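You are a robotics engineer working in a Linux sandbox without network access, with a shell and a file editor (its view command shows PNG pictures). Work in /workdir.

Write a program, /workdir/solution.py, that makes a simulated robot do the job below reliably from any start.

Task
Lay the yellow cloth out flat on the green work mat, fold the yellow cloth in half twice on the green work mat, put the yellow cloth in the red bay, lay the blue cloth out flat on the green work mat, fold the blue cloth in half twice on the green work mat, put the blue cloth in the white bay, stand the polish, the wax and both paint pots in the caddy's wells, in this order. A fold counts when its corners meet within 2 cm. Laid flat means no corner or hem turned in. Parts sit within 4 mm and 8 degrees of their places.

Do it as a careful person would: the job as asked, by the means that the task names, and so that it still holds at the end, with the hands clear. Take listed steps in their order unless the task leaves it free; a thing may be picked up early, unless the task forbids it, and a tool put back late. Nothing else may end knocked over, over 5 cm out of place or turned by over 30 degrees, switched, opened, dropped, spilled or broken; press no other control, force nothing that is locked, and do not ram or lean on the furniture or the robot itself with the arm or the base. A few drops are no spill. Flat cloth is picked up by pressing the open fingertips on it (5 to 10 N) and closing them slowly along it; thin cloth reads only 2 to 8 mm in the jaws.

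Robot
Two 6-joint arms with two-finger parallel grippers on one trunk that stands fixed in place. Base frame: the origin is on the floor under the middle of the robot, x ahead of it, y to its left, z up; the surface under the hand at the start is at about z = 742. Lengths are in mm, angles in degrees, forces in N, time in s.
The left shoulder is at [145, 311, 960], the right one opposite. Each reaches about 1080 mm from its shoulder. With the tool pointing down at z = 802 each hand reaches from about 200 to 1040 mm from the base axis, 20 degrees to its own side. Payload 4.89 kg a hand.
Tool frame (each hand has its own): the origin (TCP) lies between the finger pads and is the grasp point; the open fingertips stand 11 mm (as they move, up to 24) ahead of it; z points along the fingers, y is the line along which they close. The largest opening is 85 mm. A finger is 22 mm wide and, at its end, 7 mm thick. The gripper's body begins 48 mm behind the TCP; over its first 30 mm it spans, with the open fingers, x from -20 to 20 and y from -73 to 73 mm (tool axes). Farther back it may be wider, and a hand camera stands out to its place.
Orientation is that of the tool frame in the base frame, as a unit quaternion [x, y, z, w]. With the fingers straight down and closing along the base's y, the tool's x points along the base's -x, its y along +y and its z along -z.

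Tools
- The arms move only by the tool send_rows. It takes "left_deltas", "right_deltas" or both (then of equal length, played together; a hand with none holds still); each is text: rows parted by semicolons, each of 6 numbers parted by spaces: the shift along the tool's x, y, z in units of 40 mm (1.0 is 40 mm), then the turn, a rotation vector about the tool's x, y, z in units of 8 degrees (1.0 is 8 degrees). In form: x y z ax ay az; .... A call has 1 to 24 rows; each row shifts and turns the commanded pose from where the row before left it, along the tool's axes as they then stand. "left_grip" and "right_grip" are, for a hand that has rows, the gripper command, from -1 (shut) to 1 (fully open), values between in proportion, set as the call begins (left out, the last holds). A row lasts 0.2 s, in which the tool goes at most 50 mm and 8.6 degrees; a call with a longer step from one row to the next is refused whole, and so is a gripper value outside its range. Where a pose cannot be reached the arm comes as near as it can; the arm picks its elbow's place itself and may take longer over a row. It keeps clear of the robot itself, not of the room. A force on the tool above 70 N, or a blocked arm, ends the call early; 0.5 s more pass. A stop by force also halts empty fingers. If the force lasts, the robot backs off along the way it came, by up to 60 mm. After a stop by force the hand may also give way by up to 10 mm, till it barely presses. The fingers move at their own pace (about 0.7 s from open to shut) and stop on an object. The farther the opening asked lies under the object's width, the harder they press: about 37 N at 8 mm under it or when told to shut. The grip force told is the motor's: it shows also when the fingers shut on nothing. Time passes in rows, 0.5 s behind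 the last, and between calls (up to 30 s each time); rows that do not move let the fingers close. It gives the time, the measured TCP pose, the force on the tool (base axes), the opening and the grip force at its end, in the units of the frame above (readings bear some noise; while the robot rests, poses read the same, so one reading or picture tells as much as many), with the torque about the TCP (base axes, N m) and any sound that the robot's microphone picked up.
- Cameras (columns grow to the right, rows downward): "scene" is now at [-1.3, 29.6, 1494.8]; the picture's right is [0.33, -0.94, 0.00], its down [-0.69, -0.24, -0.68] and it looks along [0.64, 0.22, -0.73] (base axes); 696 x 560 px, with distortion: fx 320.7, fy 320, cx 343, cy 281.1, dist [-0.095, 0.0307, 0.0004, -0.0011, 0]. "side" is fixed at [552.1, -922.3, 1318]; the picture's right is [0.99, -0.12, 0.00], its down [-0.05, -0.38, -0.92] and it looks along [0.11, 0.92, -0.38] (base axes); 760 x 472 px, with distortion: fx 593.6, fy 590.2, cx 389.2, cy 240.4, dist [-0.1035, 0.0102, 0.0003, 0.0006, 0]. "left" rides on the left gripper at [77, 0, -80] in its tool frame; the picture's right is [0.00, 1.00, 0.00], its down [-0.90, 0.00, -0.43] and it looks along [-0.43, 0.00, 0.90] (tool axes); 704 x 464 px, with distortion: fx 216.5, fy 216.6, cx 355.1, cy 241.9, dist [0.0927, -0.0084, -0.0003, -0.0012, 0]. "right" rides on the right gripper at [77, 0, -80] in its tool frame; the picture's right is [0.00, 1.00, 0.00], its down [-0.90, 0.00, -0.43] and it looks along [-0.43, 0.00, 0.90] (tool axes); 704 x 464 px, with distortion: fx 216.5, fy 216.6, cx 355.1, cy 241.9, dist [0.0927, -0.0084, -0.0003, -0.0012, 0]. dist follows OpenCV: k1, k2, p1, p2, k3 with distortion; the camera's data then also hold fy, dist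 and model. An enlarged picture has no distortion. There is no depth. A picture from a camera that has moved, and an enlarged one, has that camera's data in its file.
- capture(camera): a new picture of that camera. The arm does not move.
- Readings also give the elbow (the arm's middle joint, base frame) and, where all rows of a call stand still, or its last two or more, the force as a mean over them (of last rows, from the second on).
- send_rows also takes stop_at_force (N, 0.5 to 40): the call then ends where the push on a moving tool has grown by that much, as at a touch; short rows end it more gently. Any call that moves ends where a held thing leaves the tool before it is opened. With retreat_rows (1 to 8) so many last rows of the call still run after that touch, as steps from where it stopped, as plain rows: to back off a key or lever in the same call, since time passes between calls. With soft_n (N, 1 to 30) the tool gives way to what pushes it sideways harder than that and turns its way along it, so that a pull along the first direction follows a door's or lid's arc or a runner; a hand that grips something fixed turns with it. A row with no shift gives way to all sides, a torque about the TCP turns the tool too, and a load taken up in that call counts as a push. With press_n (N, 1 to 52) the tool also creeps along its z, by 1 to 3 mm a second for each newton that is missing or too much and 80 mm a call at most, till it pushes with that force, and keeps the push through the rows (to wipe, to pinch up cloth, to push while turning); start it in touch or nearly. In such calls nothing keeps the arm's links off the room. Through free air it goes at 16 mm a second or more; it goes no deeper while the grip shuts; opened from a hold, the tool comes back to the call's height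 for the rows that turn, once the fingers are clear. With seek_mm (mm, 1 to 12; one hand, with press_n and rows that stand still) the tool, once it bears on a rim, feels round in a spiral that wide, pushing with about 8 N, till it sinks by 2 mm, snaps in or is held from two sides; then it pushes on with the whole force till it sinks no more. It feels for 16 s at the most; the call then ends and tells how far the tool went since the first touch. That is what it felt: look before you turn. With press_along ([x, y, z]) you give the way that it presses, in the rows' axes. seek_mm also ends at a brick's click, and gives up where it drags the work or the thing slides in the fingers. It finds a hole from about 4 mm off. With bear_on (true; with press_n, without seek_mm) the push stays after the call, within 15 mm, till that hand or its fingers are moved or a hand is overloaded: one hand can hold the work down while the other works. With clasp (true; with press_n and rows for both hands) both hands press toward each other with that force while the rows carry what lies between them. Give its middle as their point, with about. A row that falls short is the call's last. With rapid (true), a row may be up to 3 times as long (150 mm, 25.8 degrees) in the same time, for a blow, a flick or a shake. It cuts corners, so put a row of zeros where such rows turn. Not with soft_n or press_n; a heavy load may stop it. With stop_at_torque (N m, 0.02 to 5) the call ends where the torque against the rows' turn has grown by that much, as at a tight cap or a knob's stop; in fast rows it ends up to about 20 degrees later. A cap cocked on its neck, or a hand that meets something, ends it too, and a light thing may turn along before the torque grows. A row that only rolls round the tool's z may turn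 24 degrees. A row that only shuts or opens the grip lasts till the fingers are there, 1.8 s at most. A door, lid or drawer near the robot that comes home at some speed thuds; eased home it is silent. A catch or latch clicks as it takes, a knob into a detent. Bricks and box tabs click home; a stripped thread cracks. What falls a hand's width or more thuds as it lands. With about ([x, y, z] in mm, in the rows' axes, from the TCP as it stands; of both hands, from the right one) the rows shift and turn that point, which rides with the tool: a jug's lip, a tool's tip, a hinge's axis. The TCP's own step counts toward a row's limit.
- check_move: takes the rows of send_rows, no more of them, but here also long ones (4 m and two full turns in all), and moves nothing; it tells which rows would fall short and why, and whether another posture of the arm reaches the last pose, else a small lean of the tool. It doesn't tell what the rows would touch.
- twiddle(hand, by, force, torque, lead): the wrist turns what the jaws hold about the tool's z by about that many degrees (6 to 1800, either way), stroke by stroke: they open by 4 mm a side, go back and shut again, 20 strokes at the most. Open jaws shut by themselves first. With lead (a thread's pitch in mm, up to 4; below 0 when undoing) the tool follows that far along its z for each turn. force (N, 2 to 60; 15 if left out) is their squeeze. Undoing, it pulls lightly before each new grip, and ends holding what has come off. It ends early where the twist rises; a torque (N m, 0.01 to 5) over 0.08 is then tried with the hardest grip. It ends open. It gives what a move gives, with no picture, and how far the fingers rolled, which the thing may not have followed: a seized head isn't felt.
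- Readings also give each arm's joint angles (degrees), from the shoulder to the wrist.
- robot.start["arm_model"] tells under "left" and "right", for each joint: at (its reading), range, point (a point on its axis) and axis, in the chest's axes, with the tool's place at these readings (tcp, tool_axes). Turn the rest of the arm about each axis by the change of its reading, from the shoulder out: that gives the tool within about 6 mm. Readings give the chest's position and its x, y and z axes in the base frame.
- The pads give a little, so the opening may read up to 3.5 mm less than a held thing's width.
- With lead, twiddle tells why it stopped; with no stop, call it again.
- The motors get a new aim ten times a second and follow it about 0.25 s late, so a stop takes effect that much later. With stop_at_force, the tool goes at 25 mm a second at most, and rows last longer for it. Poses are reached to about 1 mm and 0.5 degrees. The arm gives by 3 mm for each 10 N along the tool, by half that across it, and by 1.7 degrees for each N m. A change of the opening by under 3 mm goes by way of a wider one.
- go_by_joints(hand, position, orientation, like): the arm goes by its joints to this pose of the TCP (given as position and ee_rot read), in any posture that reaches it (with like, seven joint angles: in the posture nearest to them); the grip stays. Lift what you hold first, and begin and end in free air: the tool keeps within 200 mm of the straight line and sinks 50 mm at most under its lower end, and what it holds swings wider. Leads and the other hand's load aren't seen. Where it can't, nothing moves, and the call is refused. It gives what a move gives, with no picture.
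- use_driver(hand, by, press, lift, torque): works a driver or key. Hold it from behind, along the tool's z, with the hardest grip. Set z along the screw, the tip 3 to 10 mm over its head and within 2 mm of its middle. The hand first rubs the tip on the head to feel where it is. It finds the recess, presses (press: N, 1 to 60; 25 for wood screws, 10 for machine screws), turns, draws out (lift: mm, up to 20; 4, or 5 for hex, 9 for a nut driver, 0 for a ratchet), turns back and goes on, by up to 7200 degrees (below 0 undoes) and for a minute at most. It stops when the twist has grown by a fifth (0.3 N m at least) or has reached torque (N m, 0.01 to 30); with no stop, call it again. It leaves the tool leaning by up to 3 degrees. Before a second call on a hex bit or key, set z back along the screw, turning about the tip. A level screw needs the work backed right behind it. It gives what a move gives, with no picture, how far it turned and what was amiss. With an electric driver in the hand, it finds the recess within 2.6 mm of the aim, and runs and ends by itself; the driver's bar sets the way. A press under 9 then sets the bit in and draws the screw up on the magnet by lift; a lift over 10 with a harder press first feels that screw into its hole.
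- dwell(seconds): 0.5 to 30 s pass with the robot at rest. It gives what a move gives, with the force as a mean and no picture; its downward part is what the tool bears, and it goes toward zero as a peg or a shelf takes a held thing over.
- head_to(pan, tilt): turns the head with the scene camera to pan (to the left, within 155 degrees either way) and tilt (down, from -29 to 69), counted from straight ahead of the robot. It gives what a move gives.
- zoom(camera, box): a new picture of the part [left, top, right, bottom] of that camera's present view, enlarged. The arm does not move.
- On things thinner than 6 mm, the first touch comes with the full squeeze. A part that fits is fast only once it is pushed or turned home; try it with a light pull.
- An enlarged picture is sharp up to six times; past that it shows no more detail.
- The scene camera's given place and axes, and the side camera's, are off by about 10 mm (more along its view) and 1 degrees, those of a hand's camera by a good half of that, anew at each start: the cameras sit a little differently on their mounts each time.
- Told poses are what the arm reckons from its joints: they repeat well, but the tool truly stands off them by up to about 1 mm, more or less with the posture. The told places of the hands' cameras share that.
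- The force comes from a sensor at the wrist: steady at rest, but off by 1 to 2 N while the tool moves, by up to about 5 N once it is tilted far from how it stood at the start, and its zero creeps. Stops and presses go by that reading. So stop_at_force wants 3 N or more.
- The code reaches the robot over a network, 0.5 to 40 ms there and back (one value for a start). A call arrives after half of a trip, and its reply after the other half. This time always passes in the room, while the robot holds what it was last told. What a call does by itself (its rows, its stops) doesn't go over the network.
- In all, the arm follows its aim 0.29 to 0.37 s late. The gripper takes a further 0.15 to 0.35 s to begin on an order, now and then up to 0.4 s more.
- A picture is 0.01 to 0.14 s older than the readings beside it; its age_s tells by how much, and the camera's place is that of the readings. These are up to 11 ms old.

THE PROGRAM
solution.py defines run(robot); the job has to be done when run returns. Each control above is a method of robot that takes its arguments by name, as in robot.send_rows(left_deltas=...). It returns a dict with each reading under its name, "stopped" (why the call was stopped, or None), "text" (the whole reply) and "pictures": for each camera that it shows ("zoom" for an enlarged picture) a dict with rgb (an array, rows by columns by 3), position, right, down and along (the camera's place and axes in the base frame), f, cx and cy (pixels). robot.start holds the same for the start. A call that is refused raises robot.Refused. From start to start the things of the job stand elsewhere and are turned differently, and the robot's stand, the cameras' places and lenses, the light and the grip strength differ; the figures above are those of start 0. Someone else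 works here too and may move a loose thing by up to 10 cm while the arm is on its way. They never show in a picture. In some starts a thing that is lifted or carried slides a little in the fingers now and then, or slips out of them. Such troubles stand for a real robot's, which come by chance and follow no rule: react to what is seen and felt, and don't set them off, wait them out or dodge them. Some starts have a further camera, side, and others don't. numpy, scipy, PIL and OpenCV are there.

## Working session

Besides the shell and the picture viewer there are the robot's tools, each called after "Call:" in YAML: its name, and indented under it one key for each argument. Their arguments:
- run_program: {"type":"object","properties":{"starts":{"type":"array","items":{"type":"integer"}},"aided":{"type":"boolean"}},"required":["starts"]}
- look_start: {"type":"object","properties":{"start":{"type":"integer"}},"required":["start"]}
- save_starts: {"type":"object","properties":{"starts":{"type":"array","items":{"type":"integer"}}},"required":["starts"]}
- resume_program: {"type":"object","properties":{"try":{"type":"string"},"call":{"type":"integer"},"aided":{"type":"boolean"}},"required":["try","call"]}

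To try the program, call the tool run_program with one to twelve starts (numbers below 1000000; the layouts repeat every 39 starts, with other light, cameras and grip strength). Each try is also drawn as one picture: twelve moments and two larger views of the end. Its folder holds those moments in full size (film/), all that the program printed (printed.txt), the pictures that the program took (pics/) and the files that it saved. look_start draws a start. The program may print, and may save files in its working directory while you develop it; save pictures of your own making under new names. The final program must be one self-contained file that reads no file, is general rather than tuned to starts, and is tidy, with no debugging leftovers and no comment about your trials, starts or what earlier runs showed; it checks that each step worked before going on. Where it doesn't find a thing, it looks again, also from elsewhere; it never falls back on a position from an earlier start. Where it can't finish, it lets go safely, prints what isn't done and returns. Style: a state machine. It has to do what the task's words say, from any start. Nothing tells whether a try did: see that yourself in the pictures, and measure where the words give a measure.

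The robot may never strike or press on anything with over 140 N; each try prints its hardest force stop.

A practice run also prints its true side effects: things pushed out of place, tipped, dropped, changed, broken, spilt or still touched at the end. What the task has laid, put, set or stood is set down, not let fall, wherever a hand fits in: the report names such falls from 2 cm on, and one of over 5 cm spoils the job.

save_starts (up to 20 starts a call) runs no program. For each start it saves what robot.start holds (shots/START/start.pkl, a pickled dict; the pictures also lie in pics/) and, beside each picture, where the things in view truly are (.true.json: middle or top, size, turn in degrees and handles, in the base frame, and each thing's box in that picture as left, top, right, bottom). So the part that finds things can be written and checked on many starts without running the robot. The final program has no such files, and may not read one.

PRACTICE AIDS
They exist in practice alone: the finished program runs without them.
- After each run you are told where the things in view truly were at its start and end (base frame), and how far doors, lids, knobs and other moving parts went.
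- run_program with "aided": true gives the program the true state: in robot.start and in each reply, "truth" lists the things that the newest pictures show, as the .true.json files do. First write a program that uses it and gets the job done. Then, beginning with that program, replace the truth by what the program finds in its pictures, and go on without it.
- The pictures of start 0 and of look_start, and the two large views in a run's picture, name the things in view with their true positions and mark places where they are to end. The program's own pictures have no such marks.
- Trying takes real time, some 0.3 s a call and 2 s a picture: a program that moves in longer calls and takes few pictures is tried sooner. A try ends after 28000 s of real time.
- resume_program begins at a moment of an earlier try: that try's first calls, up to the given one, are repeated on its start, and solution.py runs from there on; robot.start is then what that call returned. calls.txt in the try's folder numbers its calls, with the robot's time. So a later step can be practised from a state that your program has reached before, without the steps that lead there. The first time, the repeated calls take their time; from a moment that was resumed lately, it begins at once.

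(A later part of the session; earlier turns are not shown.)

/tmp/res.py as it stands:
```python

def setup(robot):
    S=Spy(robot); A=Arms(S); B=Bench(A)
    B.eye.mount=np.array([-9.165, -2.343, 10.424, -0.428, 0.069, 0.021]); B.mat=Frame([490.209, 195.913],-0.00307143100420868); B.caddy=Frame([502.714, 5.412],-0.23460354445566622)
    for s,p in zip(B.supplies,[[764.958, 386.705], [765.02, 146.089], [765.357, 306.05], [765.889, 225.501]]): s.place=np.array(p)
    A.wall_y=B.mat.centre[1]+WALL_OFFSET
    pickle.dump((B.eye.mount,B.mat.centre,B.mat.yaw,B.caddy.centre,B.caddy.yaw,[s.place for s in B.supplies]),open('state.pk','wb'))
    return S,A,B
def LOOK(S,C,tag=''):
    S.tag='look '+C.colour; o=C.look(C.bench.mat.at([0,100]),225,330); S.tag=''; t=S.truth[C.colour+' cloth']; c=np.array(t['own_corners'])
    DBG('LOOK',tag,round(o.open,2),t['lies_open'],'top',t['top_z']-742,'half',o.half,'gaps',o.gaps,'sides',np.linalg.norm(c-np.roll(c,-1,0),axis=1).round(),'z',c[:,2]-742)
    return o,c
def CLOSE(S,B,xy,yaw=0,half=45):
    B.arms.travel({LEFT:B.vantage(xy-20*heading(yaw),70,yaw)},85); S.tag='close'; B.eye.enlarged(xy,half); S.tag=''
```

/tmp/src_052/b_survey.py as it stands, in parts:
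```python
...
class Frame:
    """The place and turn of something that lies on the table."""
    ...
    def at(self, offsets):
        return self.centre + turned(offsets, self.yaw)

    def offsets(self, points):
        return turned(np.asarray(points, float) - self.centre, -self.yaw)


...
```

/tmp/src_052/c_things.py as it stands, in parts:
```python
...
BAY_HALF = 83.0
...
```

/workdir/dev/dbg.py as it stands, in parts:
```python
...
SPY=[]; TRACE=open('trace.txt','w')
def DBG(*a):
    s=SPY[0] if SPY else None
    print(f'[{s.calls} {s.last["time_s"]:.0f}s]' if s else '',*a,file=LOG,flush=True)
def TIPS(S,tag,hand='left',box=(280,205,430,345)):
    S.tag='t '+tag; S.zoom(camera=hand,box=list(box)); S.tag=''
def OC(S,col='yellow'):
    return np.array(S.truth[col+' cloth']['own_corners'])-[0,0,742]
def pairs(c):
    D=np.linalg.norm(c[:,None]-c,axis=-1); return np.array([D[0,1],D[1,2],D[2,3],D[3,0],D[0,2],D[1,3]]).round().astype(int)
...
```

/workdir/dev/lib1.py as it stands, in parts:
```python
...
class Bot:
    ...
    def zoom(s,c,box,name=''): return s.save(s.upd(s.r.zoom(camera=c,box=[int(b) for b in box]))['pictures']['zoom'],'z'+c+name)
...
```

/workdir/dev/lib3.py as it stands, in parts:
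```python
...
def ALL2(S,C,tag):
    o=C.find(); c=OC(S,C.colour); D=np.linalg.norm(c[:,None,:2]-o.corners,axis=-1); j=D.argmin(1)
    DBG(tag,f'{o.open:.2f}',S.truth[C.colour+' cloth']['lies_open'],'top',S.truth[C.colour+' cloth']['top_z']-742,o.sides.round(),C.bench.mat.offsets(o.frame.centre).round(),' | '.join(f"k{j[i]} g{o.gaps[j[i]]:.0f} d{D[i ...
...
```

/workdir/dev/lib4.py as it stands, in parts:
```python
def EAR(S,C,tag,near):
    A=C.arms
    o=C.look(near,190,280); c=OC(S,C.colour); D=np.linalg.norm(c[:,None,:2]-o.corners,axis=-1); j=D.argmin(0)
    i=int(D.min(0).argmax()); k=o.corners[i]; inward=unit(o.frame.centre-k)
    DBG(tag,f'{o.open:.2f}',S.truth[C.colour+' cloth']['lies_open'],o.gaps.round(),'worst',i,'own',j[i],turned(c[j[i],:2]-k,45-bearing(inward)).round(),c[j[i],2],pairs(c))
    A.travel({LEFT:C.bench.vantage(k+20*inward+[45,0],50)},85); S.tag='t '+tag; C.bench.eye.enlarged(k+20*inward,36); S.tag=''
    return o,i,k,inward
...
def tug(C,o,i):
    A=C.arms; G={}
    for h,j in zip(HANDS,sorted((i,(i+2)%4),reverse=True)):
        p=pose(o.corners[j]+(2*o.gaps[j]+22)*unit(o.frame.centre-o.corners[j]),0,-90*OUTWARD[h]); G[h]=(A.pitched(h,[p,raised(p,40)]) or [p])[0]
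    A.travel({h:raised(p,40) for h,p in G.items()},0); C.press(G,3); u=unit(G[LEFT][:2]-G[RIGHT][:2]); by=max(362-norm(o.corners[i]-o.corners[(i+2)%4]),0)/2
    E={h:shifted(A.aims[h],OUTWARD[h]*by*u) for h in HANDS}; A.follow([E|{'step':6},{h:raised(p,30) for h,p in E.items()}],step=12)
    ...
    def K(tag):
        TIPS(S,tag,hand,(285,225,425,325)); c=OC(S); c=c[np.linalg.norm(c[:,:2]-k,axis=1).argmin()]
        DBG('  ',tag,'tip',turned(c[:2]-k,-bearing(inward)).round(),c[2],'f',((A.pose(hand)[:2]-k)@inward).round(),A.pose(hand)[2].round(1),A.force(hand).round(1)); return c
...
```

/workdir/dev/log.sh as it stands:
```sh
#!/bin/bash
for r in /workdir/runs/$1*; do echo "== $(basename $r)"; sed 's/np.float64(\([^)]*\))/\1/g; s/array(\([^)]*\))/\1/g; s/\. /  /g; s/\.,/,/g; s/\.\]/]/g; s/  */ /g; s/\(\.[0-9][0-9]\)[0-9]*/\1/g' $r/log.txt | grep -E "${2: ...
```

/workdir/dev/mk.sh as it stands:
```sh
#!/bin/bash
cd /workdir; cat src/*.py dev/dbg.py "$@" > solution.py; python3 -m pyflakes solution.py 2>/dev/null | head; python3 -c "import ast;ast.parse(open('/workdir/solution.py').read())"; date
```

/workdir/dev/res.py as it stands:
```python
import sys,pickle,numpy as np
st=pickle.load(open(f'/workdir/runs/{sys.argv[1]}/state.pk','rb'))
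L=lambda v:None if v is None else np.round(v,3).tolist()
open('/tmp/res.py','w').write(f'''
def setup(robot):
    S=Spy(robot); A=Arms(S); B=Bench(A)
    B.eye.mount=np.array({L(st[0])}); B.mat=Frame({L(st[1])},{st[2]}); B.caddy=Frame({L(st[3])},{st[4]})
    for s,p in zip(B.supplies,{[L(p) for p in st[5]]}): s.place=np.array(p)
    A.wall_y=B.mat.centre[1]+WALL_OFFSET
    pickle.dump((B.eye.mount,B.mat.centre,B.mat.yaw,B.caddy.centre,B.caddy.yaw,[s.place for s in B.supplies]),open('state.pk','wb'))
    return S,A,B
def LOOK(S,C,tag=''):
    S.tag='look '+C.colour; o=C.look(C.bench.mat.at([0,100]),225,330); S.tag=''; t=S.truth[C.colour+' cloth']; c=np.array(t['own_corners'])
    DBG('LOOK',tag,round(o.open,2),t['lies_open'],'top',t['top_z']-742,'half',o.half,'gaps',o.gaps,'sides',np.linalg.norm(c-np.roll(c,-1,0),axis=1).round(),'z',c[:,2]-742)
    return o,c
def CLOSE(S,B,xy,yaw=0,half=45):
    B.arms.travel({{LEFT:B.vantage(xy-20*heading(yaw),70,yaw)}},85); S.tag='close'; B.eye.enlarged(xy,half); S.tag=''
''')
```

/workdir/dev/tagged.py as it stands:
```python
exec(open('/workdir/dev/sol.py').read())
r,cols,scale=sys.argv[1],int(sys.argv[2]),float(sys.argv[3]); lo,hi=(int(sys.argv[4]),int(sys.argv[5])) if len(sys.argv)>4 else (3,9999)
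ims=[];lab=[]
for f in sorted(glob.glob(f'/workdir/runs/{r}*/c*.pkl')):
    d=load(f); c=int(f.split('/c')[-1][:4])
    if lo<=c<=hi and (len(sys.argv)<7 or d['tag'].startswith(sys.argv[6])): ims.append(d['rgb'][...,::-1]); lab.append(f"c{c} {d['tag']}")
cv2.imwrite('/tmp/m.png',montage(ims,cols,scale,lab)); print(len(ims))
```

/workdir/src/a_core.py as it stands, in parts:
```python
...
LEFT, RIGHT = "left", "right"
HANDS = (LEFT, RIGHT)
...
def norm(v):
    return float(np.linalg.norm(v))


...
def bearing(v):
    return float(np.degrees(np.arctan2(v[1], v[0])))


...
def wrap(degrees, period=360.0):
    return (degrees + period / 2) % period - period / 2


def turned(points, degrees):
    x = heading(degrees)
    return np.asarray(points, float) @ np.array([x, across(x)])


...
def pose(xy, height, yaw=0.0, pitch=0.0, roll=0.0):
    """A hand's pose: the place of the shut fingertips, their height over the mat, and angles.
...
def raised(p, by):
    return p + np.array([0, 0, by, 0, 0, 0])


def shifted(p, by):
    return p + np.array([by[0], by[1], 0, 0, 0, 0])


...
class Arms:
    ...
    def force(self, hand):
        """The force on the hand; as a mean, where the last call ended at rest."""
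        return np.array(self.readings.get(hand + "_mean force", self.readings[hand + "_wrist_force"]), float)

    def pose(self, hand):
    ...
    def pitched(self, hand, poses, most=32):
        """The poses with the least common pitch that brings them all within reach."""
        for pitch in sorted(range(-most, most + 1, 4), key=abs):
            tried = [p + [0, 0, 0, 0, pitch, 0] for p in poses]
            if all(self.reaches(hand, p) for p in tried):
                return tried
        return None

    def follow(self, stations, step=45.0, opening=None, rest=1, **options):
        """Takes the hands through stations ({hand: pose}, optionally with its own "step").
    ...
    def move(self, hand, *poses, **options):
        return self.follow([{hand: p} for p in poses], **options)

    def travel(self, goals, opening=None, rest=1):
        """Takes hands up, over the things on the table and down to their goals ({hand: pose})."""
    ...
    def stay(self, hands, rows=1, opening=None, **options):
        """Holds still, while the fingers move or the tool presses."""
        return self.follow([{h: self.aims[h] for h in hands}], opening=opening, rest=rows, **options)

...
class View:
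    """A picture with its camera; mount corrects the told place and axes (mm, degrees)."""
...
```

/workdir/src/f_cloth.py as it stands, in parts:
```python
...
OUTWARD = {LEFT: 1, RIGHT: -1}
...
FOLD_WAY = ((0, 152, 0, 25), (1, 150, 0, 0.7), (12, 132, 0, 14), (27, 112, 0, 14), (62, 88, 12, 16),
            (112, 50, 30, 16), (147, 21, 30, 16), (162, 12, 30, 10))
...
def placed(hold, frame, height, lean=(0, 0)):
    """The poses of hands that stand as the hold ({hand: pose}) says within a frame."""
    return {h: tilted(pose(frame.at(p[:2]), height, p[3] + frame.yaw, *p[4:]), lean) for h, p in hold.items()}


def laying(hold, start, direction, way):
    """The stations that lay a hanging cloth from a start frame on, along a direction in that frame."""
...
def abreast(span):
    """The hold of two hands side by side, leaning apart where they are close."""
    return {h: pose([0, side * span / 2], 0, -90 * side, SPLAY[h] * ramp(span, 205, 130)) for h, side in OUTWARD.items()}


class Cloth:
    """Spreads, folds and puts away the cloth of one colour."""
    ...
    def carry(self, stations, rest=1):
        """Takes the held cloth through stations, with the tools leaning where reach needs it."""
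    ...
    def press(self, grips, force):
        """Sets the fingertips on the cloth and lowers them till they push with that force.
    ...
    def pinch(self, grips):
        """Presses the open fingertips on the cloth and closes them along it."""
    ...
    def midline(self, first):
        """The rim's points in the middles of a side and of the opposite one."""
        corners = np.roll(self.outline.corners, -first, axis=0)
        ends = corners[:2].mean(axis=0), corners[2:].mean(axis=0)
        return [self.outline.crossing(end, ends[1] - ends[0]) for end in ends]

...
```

```bash
cd /workdir; cat > dev/e40.py <<'EOF'
def run(robot):
    S,A,B=setup(robot); C=Cloth(B,'yellow'); C.centre=np.array(S.truth['yellow cloth']['centre'][:2]); o=ALL2(S,C,'start'); K=B.caddy
    right, left = C.midline(0)
    frame = Frame((right + left) / 2, bearing(left - right) - 90)
    hold = {h: pose([0, OUTWARD[h] * (norm(left - right) / 2 - 12)], 0, -90) for h in HANDS}
    grips = {h: A.pitched(h, [p, raised(p, FOLD_WAY[0][1])], 24) for h, p in placed(hold, frame, 0).items()}
    C.pinch({h: e[0] for h, e in grips.items()})
    C.carry([{h: e[1] for h, e in grips.items()} | {"step": 16}], rest=0)
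    for hx,over,up,dy in [(120,29,24,0),(120,22,24,0),(120,15,24,0),(85,29,24,0),(85,22,24,0),(85,15,24,0),(120,29,40,0),(120,22,40,0),(120,25,14,0),(120,36,24,12),(120,18,24,-10),(70,29,24,0),(70,22,24,0),(120,29,24,0),(120,25,24,0),(120,18,24,0),(120,36,24,0)]:
        start = Frame(K.at([hx + 50, BAY_HALF - over + norm(left - right) / 2]), K.yaw)
        way = laying(hold, start, [-1, 0], FOLD_WAY)
        for st in way:
            s=np.interp(st[LEFT][2],[12,112],[1,0]); st[RIGHT][2] += up*s
            for h in HANDS: st[h][1]+=dy*s
        C.carry(way,rest=3)
        S.tag=f't {hx} {over} {up} {dy}'; v=View(S.zoom(camera=LEFT,box=[60,20,460,300])['pictures']['zoom']); S.tag=''
        c=OC(S); c=np.c_[K.offsets(c[:,:2]),c[:,2]].round().astype(int)
        DBG(hx,over,up,dy,c.tolist())
        C.carry([dict(st,step=20) for st in way[-2:1:-1]],rest=0)
EOF
python3 dev/res.py 064_start12; dev/mk.sh /tmp/res.py dev/lib3.py dev/lib4.py dev/e40.py; sed -n 149,153p runs/064_start12/calls.txt | cut -c1-100
```

```text
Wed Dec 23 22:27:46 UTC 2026
149 296.8 s send_rows
150 300.2 s send_rows
151 300.2 s zoom
152 302.7 s send_rows
153 302.8 s capture
```

Call:
resume_program:
  try: "064_start12"
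  call: 151
  aided: true

```text
start 12: the program crashed; ended at 480 s after 71 calls; force stops 0; side effects: pk yellow cloth is still touched; picture: runs/071_start12/film.png
truly, at the start (base frame, mm): yellow cloth middle [425.0, 711.0, 754.0], its own corners [[379.0, 789.0, 741.0], [395.0, 702.0, 741.0], [444.0, 616.0, 741.0], [548.0, 722.0, 744.0]], 32% lying open; green work mat top [490.0, 295.0, 742.0], turned -90.0 degrees; red bay top [389.0, 103.0, 746.0], turned -90.0 degrees; blue cloth middle [694.0, 679.0, 755.0], its own corners [[597.0, 716.0, 749.0], [680.0, 655.0, 741.0], [820.0, 611.0, 741.0], [679.0, 782.0, 745.0]], 38% lying open; white bay top [617.0, 103.0, 746.0], turned -90.0 degrees; polish bottle middle [427.0, 443.0, 786.0], turned 62.0 degrees; wax tin middle [425.0, 355.0, 760.0], turned 136.0 degrees; paint pot middle [649.0, 417.0, 762.0], turned -49.0 degrees; paint pot middle [522.0, 295.0, 762.0], turned -166.0 degrees; polishing caddy middle [503.0, 103.0, 752.0], turned -90.0 degrees; instruction sheet middle [385.0, -150.0, 750.0], its own corners [[273.0, -87.0, 750.0], [288.0, -235.0, 750.0], [497.0, -213.0, 750.0], [482.0, -66.0, 750.0]], 100% lying open
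truly, at the end (base frame, mm): yellow cloth middle [569.0, 274.0, 751.0], its own corners [[622.0, 156.0, 747.0], [620.0, 387.0, 743.0], [650.0, 387.0, 743.0], [607.0, 147.0, 747.0]], 48% lying open; green work mat top [490.0, 295.0, 742.0], turned -90.0 degrees; red bay top [389.0, 103.0, 746.0], turned -90.0 degrees; blue cloth middle [694.0, 679.0, 755.0], its own corners [[597.0, 716.0, 749.0], [680.0, 655.0, 741.0], [820.0, 611.0, 741.0], [679.0, 782.0, 745.0]], 38% lying open; white bay top [617.0, 103.0, 746.0], turned -90.0 degrees; polish bottle middle [765.0, 485.0, 784.0], turned 63.0 degrees; wax tin middle [767.0, 244.0, 758.0], turned 135.0 degrees; paint pot middle [767.0, 405.0, 760.0], turned -49.0 degrees; paint pot middle [767.0, 325.0, 760.0], turned -166.0 degrees; polishing caddy middle [503.0, 103.0, 752.0], turned -90.0 degrees; instruction sheet middle [385.0, -150.0, 750.0], its own corners [[273.0, -87.0, 750.0], [288.0, -235.0, 750.0], [497.0, -213.0, 750.0], [482.0, -66.0, 750.0]], 100% lying open; parts scale middle [665.0, -250.0, 759.0], turned -90.0 degrees
truly, parts that move: parts scale tare button slides from 0 (shut) to 2 (open) mm: -0 at the start, -0 to -0 on the way, -0 at the end; desk lamp switch slides from 0 (shut) to 2 (open) mm: -0 at the start, -0 to -0 on the way, -0 at the end
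Traceback (most recent call last):
  File "solution.py", line 1598, in run
    C.carry(way,rest=3)
    ~~~~~~~^^^^^^^^^^^^
  File "solution.py", line 984, in carry
    self.check_hold(hands)
    ~~~~~~~~~~~~~~~^^^^^^^
  File "solution.py", line 988, in check_hold
    raise Slipped(f"the {self.colour} cloth is not in the fingers")
<run_path>.Slipped: the yellow cloth is not in the fingers
```

```bash
cd /workdir; dev/log.sh 071; python3 dev/tagged.py 071 6 0.4 3 999 't '
```

```text
== 071_start12
[3 301s] start 1.04 0.98 top 6.0 [258 253 259 255] [47 78] k1 g4 d4 z1 | k2 g5 d6 z1 | k3 g0 d2 z1 | k0 g5 d3 z1
[13 324s] shut ('l', 370, 0, 1.7, 5.96, 1, 2.7) ('r', 721, 0, 1.5, 6.48, 3, 3.1)
[17 334s] 120 29 24 0 [[115, 57, 10], [105, 303, 1], [132, 296, 1], [101, 51, 8]]
[20 343s] 120 22 24 0 [[115, 62, 17], [104, 304, 2], [134, 302, 1], [101, 55, 13]]
[23 352s] 120 15 24 0 [[115, 70, 23], [103, 308, 1], [135, 309, 1], [103, 61, 20]]
[27 361s] 85 29 24 0 [[80, 57, 14], [64, 290, 1], [100, 295, 1], [66, 49, 12]]
[30 370s] 85 22 24 0 [[80, 63, 19], [66, 299, 1], [100, 302, 1], [65, 55, 17]]
[33 378s] 85 15 24 0 [[79, 70, 24], [66, 303, 1], [101, 309, 1], [69, 61, 21]]
[37 388s] 120 29 40 0 [[106, 55, 9], [99, 286, 1], [135, 288, 1], [92, 48, 6]]
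[40 397s] 120 22 40 0 [[107, 61, 13], [99, 292, 1], [137, 294, 1], [91, 52, 10]]
[43 406s] 120 25 14 0 [[116, 62, 13], [101, 296, 1], [139, 300, 1], [98, 54, 10]]
[47 415s] 120 36 24 12 [[113, 62, 14], [98, 293, 1], [138, 298, 1], [100, 53, 9]]
[51 425s] 120 18 24 -10 [[114, 60, 11], [102, 294, 1], [138, 296, 1], [101, 52, 7]]
[55 434s] 70 29 24 0 [[67, 59, 14], [48, 290, 1], [87, 294, 1], [50, 49, 16]]
[58 443s] 70 22 24 0 [[68, 66, 20], [50, 297, 1], [89, 300, 1], [50, 55, 21]]
[62 453s] 120 29 24 0 [[119, 63, 8], [102, 294, 2], [140, 292, 1], [99, 50, 5]]
[65 462s] 120 25 24 0 [[119, 65, 11], [99, 295, 2], [141, 295, 1], [99, 52, 8]]
[68 470s] 120 18 24 0 [[120, 69, 18], [103, 301, 1], [142, 302, 1], [100, 56, 18]]
16
```

View /tmp/m.png

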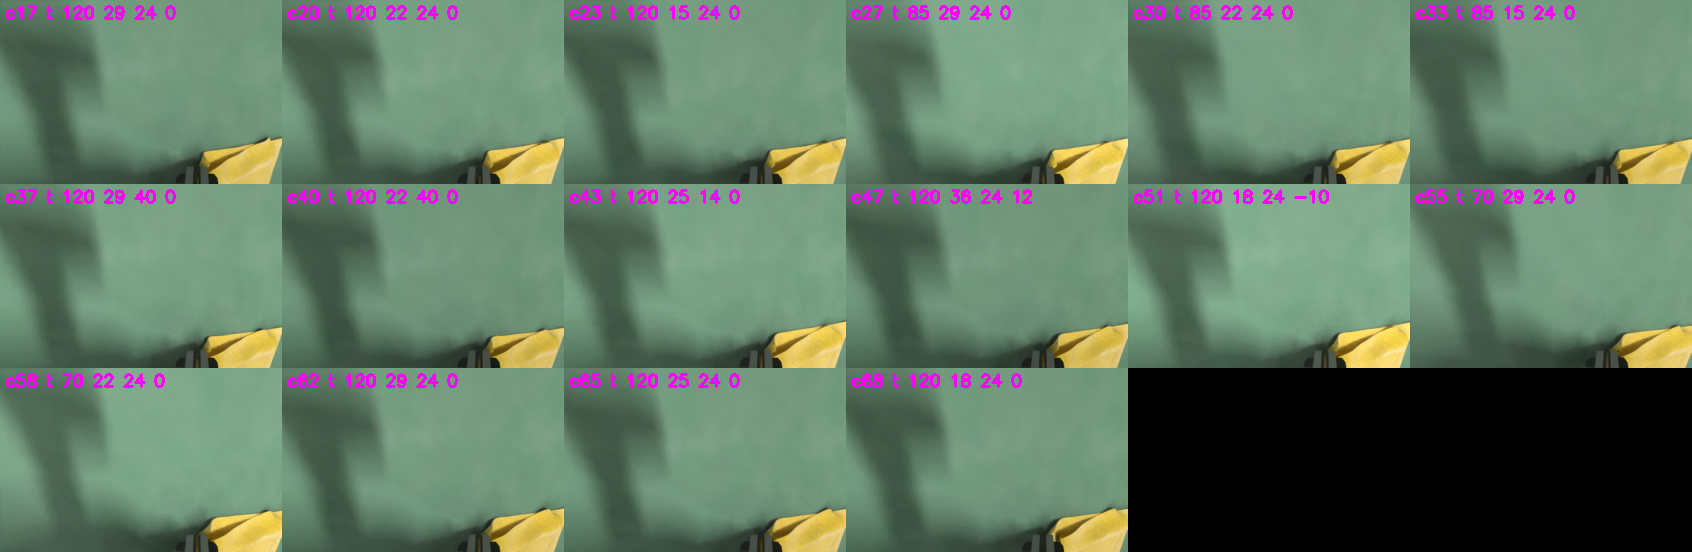

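```bash
cd /workdir; for r in 052 064; do dev/log.sh $r '' 190 | grep -B2 ' strip ' | grep -v '^--' | grep -v 'inspect' | sed 's/strip.*T/T/' | cut -c1-150; done; awk '$1>=4 && $1<=17' runs/071_start12/trace.txt | cut -c1-170
```

```text
[138 269s] shut ('l', 411, 0, 1.5, 7.02, 2.0) ('r', 684, 0, 0.9, 6.45, 2.0)
[146 287s] T [ 4 20] [ 85 298 3 80 63 40 79 58 21 83 301 3]
[134 248s] shut ('l', 318, 0, 1.3, 5.59, 2.5) ('r', 600, 0, 1.3, 5.82, 2.5)
[142 267s] T [ 7 12] [119 302 1 117 296 4 118 53 7 116 64 11]
[278 565s] shut ('l', 320, 0, 1.4, 5.59, 2.5) ('r', 581, 0, 0.9, 5.98, 2.5)
[286 584s] T [ 6 28] [115 57 20 89 68 18 120 300 1 120 301 7]
[296 602s] shut ('l', 411, 0, 1.5, 7.01, 2.1) ('r', 693, 0, 1.9, 6.6, 2.8)
[304 622s] T [ 7 26] [ 86 306 1 85 299 1 77 59 7 81 64 32]
[500 1048s] shut ('l', 422, 0, 1.3, 7.45, 2.4) ('r', 671, 0, 1.7, 6.87, 0.3)
[507 1063s] shut ('r', 671, 0, 1.8, 8.5, 2.1)
[515 1082s] T [2 9] [ 81 62 32 76 64 25 77 307 2 79 306 1]
[683 1311s] shut ('l', 364, 0, 1.4, 8.22, 2.0) ('r', 640, 0, 1.2, 5.91, 2.3)
[691 1329s] T [ 4 11] [ 80 296 2 77 62 31 80 63 20 80 300 3]
[133 250s] shut ('l', 507, 0, 1.2, 5.28, 2.0) ('r', 697, 0, 1.4, 5.01, 2.0)
[141 269s] T [2 5] [ 85 305 1 83 306 2 84 61 22 81 65 22]
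[432 903s] shut ('l', 500, 0, 1.3, 6.96, 2.5) ('r', 708, 0, 1.4, 5.2, 1.7)
[440 922s] T [ 7 17] [ 78 65 7 76 64 24 79 292 3 78 299 1]
[221 443s] shut ('l', 357, 0, 1.4, 8.51, 2.5) ('r', 692, 0, 1.1, 6.26, 3.9)
[229 461s] T [15 25] [ 64 59 5 64 286 0 76 307 4 69 62 19]
[356 762s] shut ('l', 367, 0, 1.1, 5.8, 2.5) ('r', 684, 0, 1.1, 6.72, 2.5)
[364 780s] T [11 55] [ 84 296 6 83 294 17 78 70 7 35 104 14]
[446 968s] shut ('l', 345, 0, 1.5, 5.85, 2.8) ('r', 696, 0, 0.9, 8.6, 2.5)
[454 987s] T [27 50] [ 28 69 22 75 71 5 83 298 18 59 304 8]
[529 1151s] shut ('l', 373, 0, 1.4, 5.96, 2.0) ('r', 691, 0, 0.9, 7.95, 2.0)
[537 1170s] T [ 3 16] [ 84 300 1 81 61 22 80 57 37 82 302 1]
[626 1379s] shut ('l', 374, 0, 1.0, 8.53, 2.5) ('r', 673, 0, 1.0, 8.29, 2.5)
[634 1398s] T [ 8 15] [ 80 303 6 74 292 14 83 70 17 79 72 10]
[114 218s] shut ('l', 291, 0, 2.2, 5.72, 2.3) ('r', 512, 0, 1.4, 7.45, 2.0)
[122 237s] T [10 18] [119 303 9 121 297 1 113 62 5 121 66 21]
[497 1030s] shut ('l', 290, 0, 2.1, 4.91, 2.3) ('r', 514, 0, 1.7, 6.43, 2.3)
[505 1049s] T [1 8] [123 301 1 119 62 8 119 61 9 123 303 9]
[160 321s] shut ('l', 369, 0, 1.4, 4.96, 5, 2.0) ('r', 721, 0, 1.4, 6.14, 3, 2.7)
[168 339s] T [2 8] [120 56 11 123 302 1 124 300 1 113 55 7]
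[164 330s] shut ('l', 412, 0, 3.3, 9.45, 19, 2.0) ('r', 699, 0, 0.9, 6.27, 5, 2.5)
[172 348s] T [11 14] [ 74 306 3 69 62 19 79 57 17 73 293 9]
[295 617s] shut ('l', 412, 0, 1.2, 6.38, 5, 2.0) ('r', 707, 0, 0.9, 7.96, 5, 2.0)
[303 635s] T [4 7] [ 80 64 22 74 63 18 75 304 1 76 300 1]
[396 848s] shut ('l', 408, 0, 1.5, 5.42, 1, 2.5) ('r', 707, 0, 1.1, 6.92, -15, 2.5)
[404 866s] T [2 8] [ 80 298 4 80 54 21 75 55 15 79 300 4]
[147 283s] shut ('l', 473, 0, 1.8, 7.11, -2, 2.1) ('r', 602, 0, 1.6, 6.35, 0, 3.5)
[155 302s] T [13 23] [ 63 50 5 65 61 12 89 296 1 67 291 2]
[276 590s] shut ('l', 465, 0, 1.7, 7.29, 1, 2.8) ('r', 562, 0, 1.5, 5.17, -9, 2.1)
[284 609s] T [4 4] [ 75 55 21 74 59 20 77 304 1 79 301 1]
4 306.1 l 19 [ 96.   52.4 275. ] {'left_grip': -0.2941176470588235, 'right_grip': -0.2941176470588235} -> [540.5 487.   55.4] F [-1.1, 0.3, -0.3] m - w 30.3 
4 306.1 r 19 [  0.  306.5 145. ] {'left_grip': -0.2941176470588235, 'right_grip': -0.2941176470588235} -> [540.2 258.7  55.4] F [0.2, -0.1, 0.5] m - w 29.9 
5 308.1 l 7 [ 0.  0. 44.] {} -> [540.7 487.   12.1] F [-0.5, 1.1, 0.4] m 0.18 w 30.3 
5 308.1 r 7 [ 0.  0. 44.] {} -> [539.9 258.2  11. ] F [0.2, -0.4, 0.9] m 0.31 w 29.9 
6 309.9 l 6 [0. 0. 9.] {'stop_at_force': 8} -> [540.7 487.4   2.2] F [-0.4, -0.3, 0.1] m -0.1 w 30.3 
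6 309.9 r 6 [0. 0. 9.] {'stop_at_force': 8} -> [539.7 258.3   2.1] F [0.2, 0.2, 0.1] m 0.23 w 29.9 
7 311.4 l 4 [0.  0.  1.3] {} -> [540.7 487.1   1.4] F [-0.4, 0.2, -0.4] m -0.25 w 30.3 
7 311.4 r 4 [0.  0.  1.6] {} -> [539.8 258.3   1. ] F [0.4, 0.7, 2.5] m 2.08 w 29.9 
8 312.8 l 4 [0.  0.  1.4] {} -> [540.8 487.1   1. ] F [-1.0, 0.0, 2.7] m 2.5 w 30.3 
8 312.8 r 4 [0.  0.  1.1] {} -> [539.9 258.3   0.9] F [0.2, -0.3, 4.5] m 4.53 w 29.9 
9 314.2 l 4 [0.  0.  0.6] {} -> [540.8 487.    0.9] F [-0.9, -0.1, 5.2] m 5.13 w 30.3 
9 314.2 r 4 [0.  0.  0.4] {} -> [539.8 258.3   0.9] F [0.4, 0.2, 4.7] m 4.63 w 29.9 
10 315.7 r 4 [0.  0.  0.3] {} -> [539.8 258.3   0.9] F [0.1, -0.1, 4.8] m 4.67 w 29.9 
11 317.1 r 4 [0.  0.  0.3] {} -> [539.8 258.3   0.9] F [0.2, -0.1, 4.7] m 4.73 w 29.9 
12 318.5 r 4 [0.  0.  0.3] {} -> [539.9 258.4   0.9] F [-0.2, -0.8, 6.7] m 6.65 w 29.9 
13 324.1 l 1 [0. 0. 0.] {'left_grip': -1.0, 'right_grip': -1.0} -> [540.7 487.3   1.7] F [0.1, 0.2, 6.1] m 5.96 w 2.7 
13 324.1 r 1 [0. 0. 0.] {'left_grip': -1.0, 'right_grip': -1.0} -> [540.  258.8   1.5] F [-0.9, 1.4, 6.3] m 6.48 w 3.1 
14 326.8 l 10 [   0.     0.  -153.3] {} -> [540.4 487.1 152. ] F [-0.5, 0.7, -0.8] m - w 2.0 
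14 326.8 r 10 [   0.    0. -154.] {} -> [539.7 258.6 152. ] F [0.3, 0.1, 0.1] m - w 2.0 
15 332.2 l 24 [-88.  -30.8  86.9] {} -> [526.9 398.9  28.2] F [-1.0, 0.3, 0.0] m - w 2.0 
15 332.2 r 24 [-88.  -25.2  68.5] {} -> [526.9 169.8  47.3] F [0.6, -0.7, 0.7] m - w 2.0 
16 334.0 l 6 [  0.  -32.4   2.8] {} -> [500.8 398.7   9.5] F [-0.2, 0.6, 0.5] m 0.52 w 2.0 
16 334.0 r 6 [  0.  -30.2  -1. ] {} -> [500.1 170.3  33. ] F [0.7, -1.2, 0.2] m 0.19 w 2.0 
```

```bash
cd /workdir; python3 dev/story.py 7 0.72 064_start12:181-500 064_start9:298-390 064_start5:329-380 064_start22:0-106
```

```text
33
```

View /tmp/m.png

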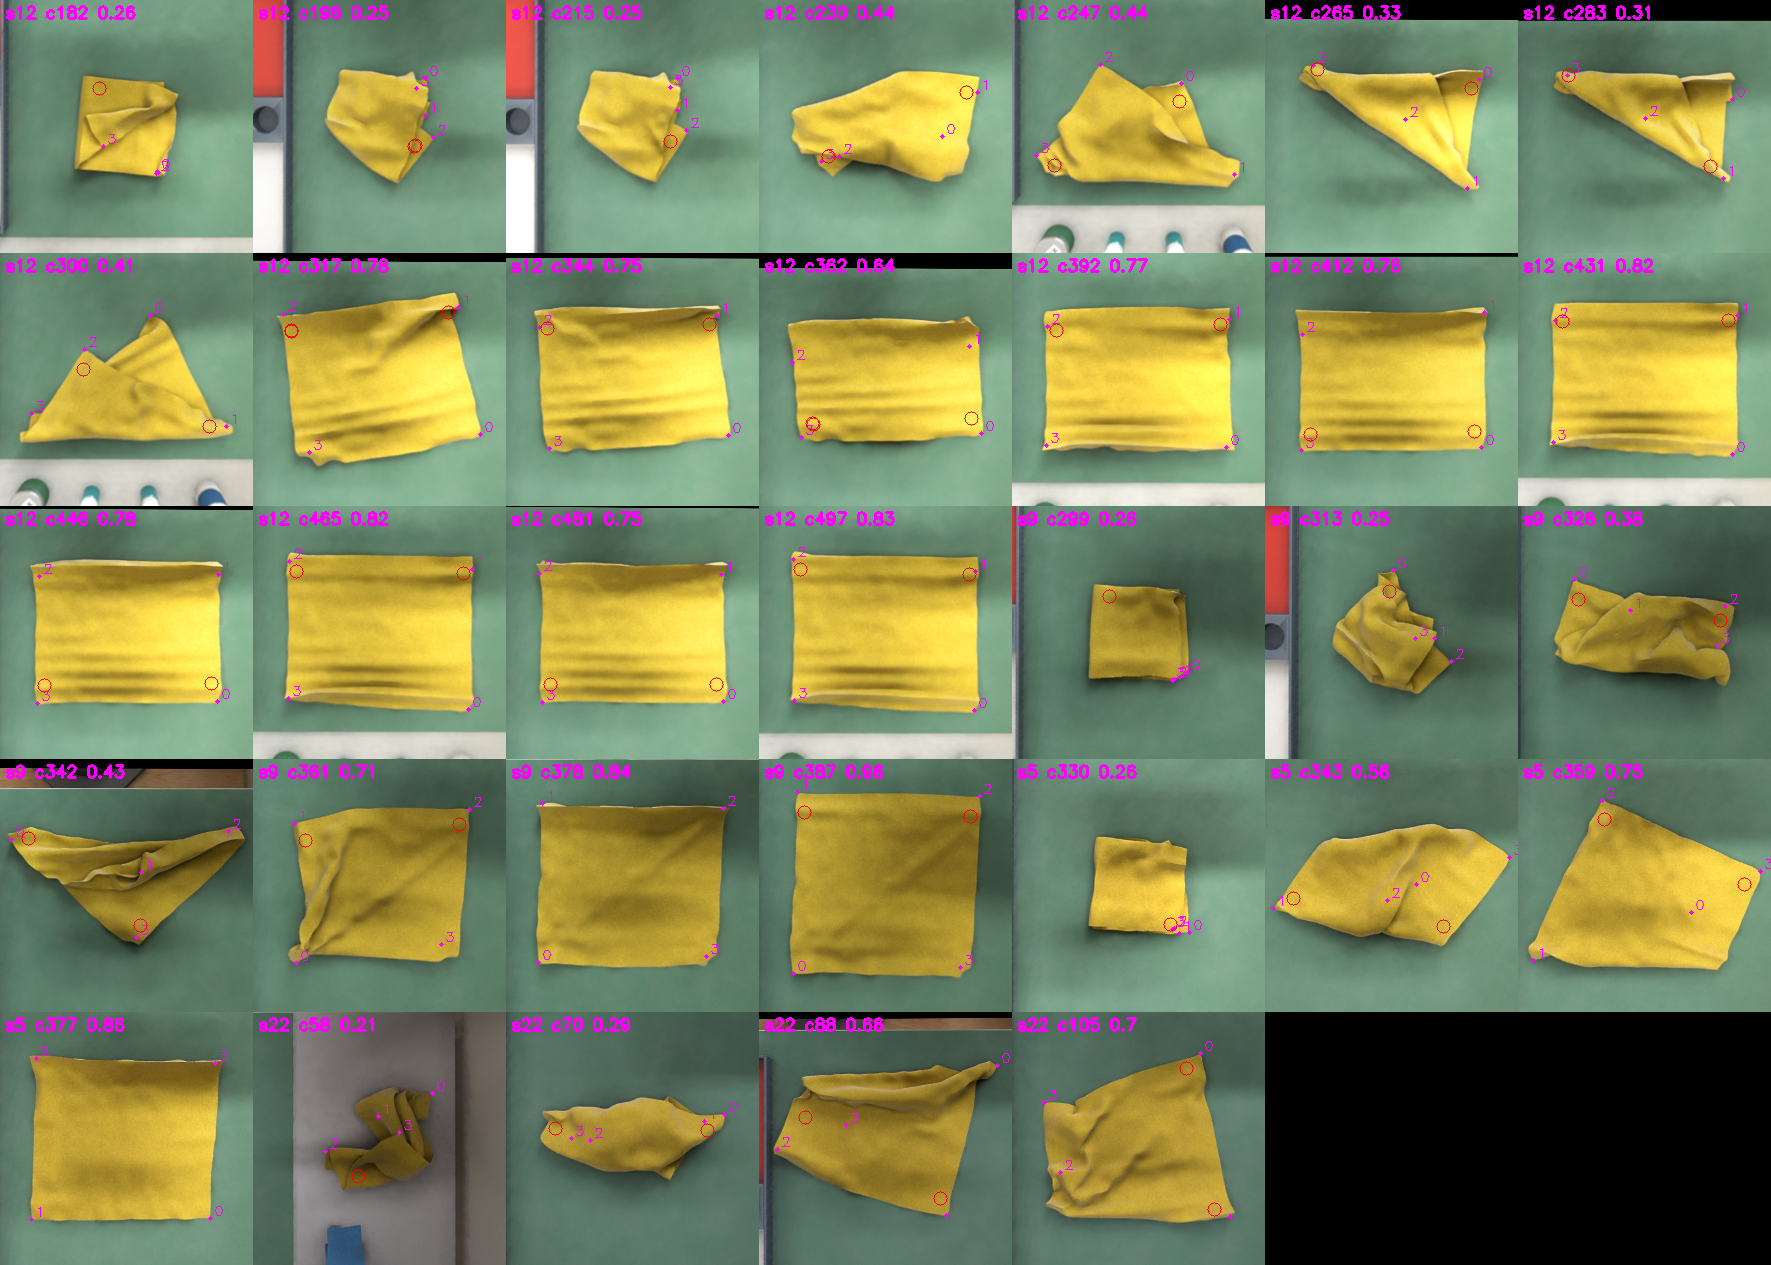

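```bash
cd /workdir; cat > dev/e41.py <<'EOF'
def cure3(C,kind,o,i,k,inward):
    A=C.arms; S=SPY[0]; gap=max(o.gaps[i],11); hand,helper=HANDS if i>1 else HANDS[::-1]
    def K(tag):
        TIPS(S,tag,hand,(285,225,425,325)); c=OC(S); c=c[np.linalg.norm(c[:,:2]-k,axis=1).argmin()]
        DBG('  ',tag,'tip',turned(c[:2]-k,-bearing(inward)).round(),c[2],'f',((A.pose(hand)[:2]-k)@inward).round(),A.pose(hand)[2].round(1),A.force(hand).round(1)); return c
    yaw=wrap(bearing(inward)+90+60*OUTWARD[hand],180)-60*OUTWARD[hand]
    P=lambda d,h:pose(k+d*inward,h,yaw)
    p=shifted(abreast(240)[helper]*[0,0,1,1,1,1],k+230*inward); p=(A.pitched(helper,[p,raised(p,40)]) or [p])[0]
    A.travel({helper:raised(p,40),hand:P(30,40)},0); C.press({helper:p},6)
    if kind[0]=='iron':
        C.press({hand:P(2*gap+18,0)},2.5); z=A.pose(hand)[2]+.7
        A.move(hand,P(2*gap+18,z),P(gap-4,z),step=3); K('hooked')
        A.move(hand,P(gap-4,-14),step=2,stop_at_force=kind[1]); S.dwell(seconds=kind[2]); K('ironed')
        A.move(hand,P(gap-4,10),P(gap-4,25),P(gap+25,35),step=3); K('back')
    if kind[0]=='rev':
        w=kind[1]; A.stay([hand],opening=w); s=2*gap+18+w/2
        C.press({hand:P(s,0)},2.5); z=A.pose(hand)[2]+.7
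        A.move(hand,P(s,z),P(gap-2,z),step=3); K('hooked')
        A.move(hand,P(gap-2,z-3),step=2); A.stay([hand],opening=kind[2]); K('shut'); 
        A.move(hand,P(gap-2,25),P(gap+25,35),step=3); K('back')
    A.follow([{h:raised(A.aims[h],30) for h in HANDS}],step=10)
def run(robot):
    S,A,B=setup(robot); C=Cloth(B,'yellow'); e=EAR(S,C,'start',np.array(S.truth['yellow cloth']['centre'][:2]))
    for kind in (('iron',25,2),('iron',30,20),('rev',18,8)):
        try: cure3(C,kind,*e)
        except Setback as x: DBG('SET',x)
        e=EAR(S,C,str(kind),e[0].frame.centre)
        if e[0].open<.98: tug(C,*e[:2]); e=EAR(S,C,' tug',e[0].frame.centre)
        if pairs(OC(S))[4:].min()>351: break
EOF
python3 dev/res.py 064_start17; dev/mk.sh /tmp/res.py dev/lib3.py dev/lib4.py dev/e41.py
```

```text
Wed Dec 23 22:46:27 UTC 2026
```

Call:
resume_program:
  try: "064_start17"
  call: 174
  aided: true

```text
start 17: the program ran to its end; ended at 497 s after 83 calls; force stops 0; side effects: none; picture: runs/072_start17/film.png
truly, at the start (base frame, mm): yellow cloth middle [423.0, 618.0, 758.0], its own corners [[337.0, 656.0, 748.0], [392.0, 611.0, 741.0], [471.0, 531.0, 741.0], [515.0, 673.0, 743.0]], 26% lying open; green work mat top [490.0, 195.0, 742.0], turned -90.0 degrees; red bay top [389.0, 3.0, 746.0], turned -90.0 degrees; blue cloth middle [627.0, 607.0, 753.0], its own corners [[532.0, 633.0, 741.0], [596.0, 566.0, 741.0], [747.0, 543.0, 741.0], [613.0, 703.0, 743.0]], 36% lying open; white bay top [617.0, 3.0, 746.0], turned -90.0 degrees; polish bottle middle [559.0, 427.0, 786.0], turned 147.0 degrees; wax tin middle [624.0, 151.0, 760.0], turned -155.0 degrees; paint pot middle [632.0, 358.0, 762.0], turned -170.0 degrees; paint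 pot middle [477.0, 299.0, 762.0], turned -109.0 degrees; polishing caddy middle [503.0, 3.0, 752.0], turned -90.0 degrees
truly, at the end (base frame, mm): yellow cloth middle [544.0, 279.0, 744.0], its own corners [[663.0, 165.0, 743.0], [664.0, 398.0, 752.0], [442.0, 410.0, 743.0], [413.0, 159.0, 743.0]], 89% lying open; green work mat top [490.0, 195.0, 742.0], turned -90.0 degrees; red bay top [389.0, 3.0, 746.0], turned -90.0 degrees; blue cloth middle [627.0, 605.0, 752.0], its own corners [[526.0, 620.0, 741.0], [596.0, 566.0, 741.0], [747.0, 543.0, 741.0], [613.0, 703.0, 743.0]], 36% lying open; white bay top [617.0, 3.0, 746.0], turned -90.0 degrees; polish bottle middle [765.0, 386.0, 784.0], turned 147.0 degrees; wax tin middle [765.0, 144.0, 758.0], turned -155.0 degrees; paint pot middle [766.0, 306.0, 760.0], turned -170.0 degrees; paint pot middle [766.0, 226.0, 760.0], turned -109.0 degrees; instruction sheet middle [385.0, -250.0, 750.0], its own corners [[273.0, -187.0, 750.0], [288.0, -335.0, 750.0], [497.0, -313.0, 750.0], [482.0, -165.0, 750.0]], 100% lying open; parts scale tare button middle [579.0, -405.0, 769.0], slid to -0.0 (shut 0.0, open 2.0); polishing caddy middle [503.0, 3.0, 752.0], turned -90.0 degrees; parts scale middle [665.0, -350.0, 759.0], turned -90.0 degrees; art brush middle [650.0, -492.0, 755.0], turned -1.0 degrees; art brush middle [665.0, -520.0, 755.0], turned 2.0 degrees
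truly, parts that move: parts scale tare button slides from 0 (shut) to 2 (open) mm: -0 at the start, -0 to -0 on the way, -0 at the end
```

```bash
cd /workdir; dev/log.sh 072; python3 dev/tagged.py 072 5 0.45 3 999 't '
```

```text
== 072_start17
[3 335s] start 1.02 0.97 [ 5 4 12 3] worst 2 own 1 [13 21] 8.0 [230 245 249 251 358 330]
[19 363s] hooked tip [-1 -2] 2.0 f 9.0 1.7 [-0.5 -0.1 0.5]
[22 367s] ironed tip [-2 -2] 0.0 f 9.0 0.9 [-0.8 0 3.5]
[24 372s] back tip [6 2] 12.0 f 37.0 34.3 [0 0.4 0.7]
[27 377s] ('iron', 25, 2) 1.03 0.98 [5 4 5 3] worst 2 own 1 [7 9] 12.0 [246 254 250 251 359 348]
[42 403s] hooked tip [-4 -2] 7.0 f 7.0 1.3 [-0.6 -0.8 0.4]
[45 426s] ironed tip [-4 -2] 7.0 f 7.0 1.1 [-0.1 0 3.1]
[47 431s] back tip [4 2] 12.0 f 36.0 34.0 [0.6 0.7 0.5]
[50 436s] ('iron', 30, 20) 0.98 0.94 [4 4 6 3] worst 2 own 1 [9 9] 11.0 [237 244 251 247 344 347]
[63 459s] hooked tip [-11 2] 14.0 f 9.0 1.2 [-3.5 -1.8 2.3]
[66 466s] shut tip [-10 0] 14.0 f 10.0 1.1 [-4.3 -2.8 7.8]
[68 471s] back tip [16 3] 43.0 f 36.0 33.7 [-0.3 0.4 0.3]
[71 476s] ('rev', 18, 8) 0.91 0.86 [6 6 6 4] worst 2 own 1 [5 8] 7.0 [227 222 250 247 328 340]
[81 494s] tug 0.93 0.89 [ 6 6 10 4] worst 2 own 1 [11 11] 10.0 [233 223 253 250 330 347]
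14
```

View /tmp/m.png

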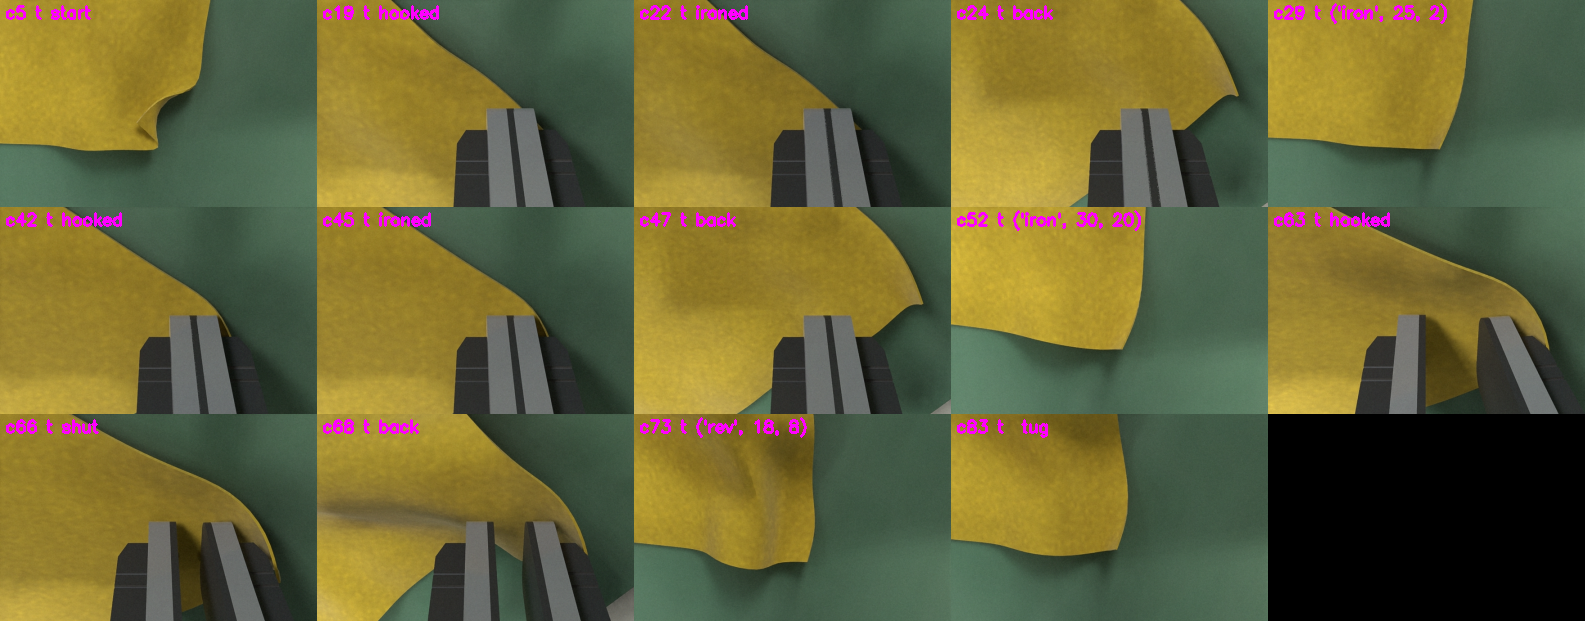

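```bash
cd /workdir; cp -r src /tmp/src_064; cat dev/ed.py; cat dev/mock.py; grep -h TEXT runs/0[56]*/log.txt | sed 's/.*TEXT//; s/[0-9.]\+/N/g' | cut -c1-150 | sort | uniq -c | sort -rn | head -20
```

```text
def sub(f,a,b,n=1):
    f='/workdir/src/'+f if not f.startswith('/') else f
    s=open(f).read(); assert a in s,(f,a); open(f,'w').write(s.replace(a,b,n))
def between(f,a,b,new):
    f='/workdir/src/'+f if not f.startswith('/') else f
    s=open(f).read(); i=s.index(a); j=s.index(b,i+1) if b else len(s); open(f,'w').write(s[:i]+new+s[j:])
exec(open('/workdir/dev/sol.py').read())
DBG=lambda *a:None; TIPS=lambda *a:None; SPY=[type('S',(),{})()]
class MA(Arms):
    def __init__(s,m): s.wall_y=m[1]+545; s.aims={LEFT:pose([m[0],m[1]+100],300),RIGHT:pose([430,m[1]-420],200,50)}; s.rec=[]
    def width(s,h): return 2.0
    def force(s,h): return np.array([0,0,np.clip(6*(2.5-s.aims[h][2]),0,6)])
    def pose(s,h): return s.aims[h].copy()
    def _send(s,tracks,opening,options):
        for i in range(1,len(next(iter(tracks.values())))):
            s.aims.update({h:t[i] for h,t in tracks.items()}); s.rec.append(dict(s.aims))
    def rep(s):
        R=s.rec; s.rec=[]; W=lambda p:(tool_frame(p)[0]-242*tool_frame(p)[1][:,2])
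        return f"n{len(R)} gap {min(hand_gap(r) for r in R):.0f} bad {[sum(not s.reaches(h,r[h]) for r in R) for h in HANDS]} st {[round(max(arm_shape(h,r[h])[1] for r in R)) for h in HANDS]} wx {min(W(r[RIGHT])[0] for r in R):.0f}"
def world(m):
    A=MA(m); B=Bench.__new__(Bench); B.arms=A; B.mat=Frame(m); B.caddy=Frame(np.add(m,CADDY_OFFSET)); B.supplies=[]; return A,B
def rect(c,half,yaw=0):
    k=Frame(c,yaw).at(SQUARE*half); return Outline(np.vstack([np.linspace(a,b,int(norm(b-a)),endpoint=False) for a,b in zip(k,np.roll(k,-1,0))]))
MATS=[(490,95),(490,195),(490,295),(540,145),(540,245),(590,195),(640,45),(640,195),(640,245),(690,195),(740,145)]
     31  ['right hand out of reach, approached as far as the arm can: row N (row N: the arm would meet the other arm; short by N mm and N degrees)']
     26  ["left hand out of reach, approached as far as the arm can: row N (row N: the arm would meet the robot's body; short by N mm and N degrees)"]
      4  ['stopped in row N (right hand): the held thing left the tool; the commanded pose is now the measured one']
      4  ['left hand out of reach, approached as far as the arm can: row N (row N: the arm would meet the other arm; short by N mm and N degrees)']
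      3  ['stopped in row N (left hand): the held thing left the tool; the commanded pose is now the measured one']
      2  ['left hand out of reach, approached as far as the arm can: row N (row N: the arm would meet the other arm; short by N mm and N degrees)', 'right han
      1  ['stopped in row N (left hand): the force on the tool passed its limit at N N (the readings are from after the stop); the commanded pose is now the m
      1  ['left hand out of reach, approached as far as the arm can: row N (row N: joint N at its end (N is at the shoulder); short by N mm and N degrees)']
```

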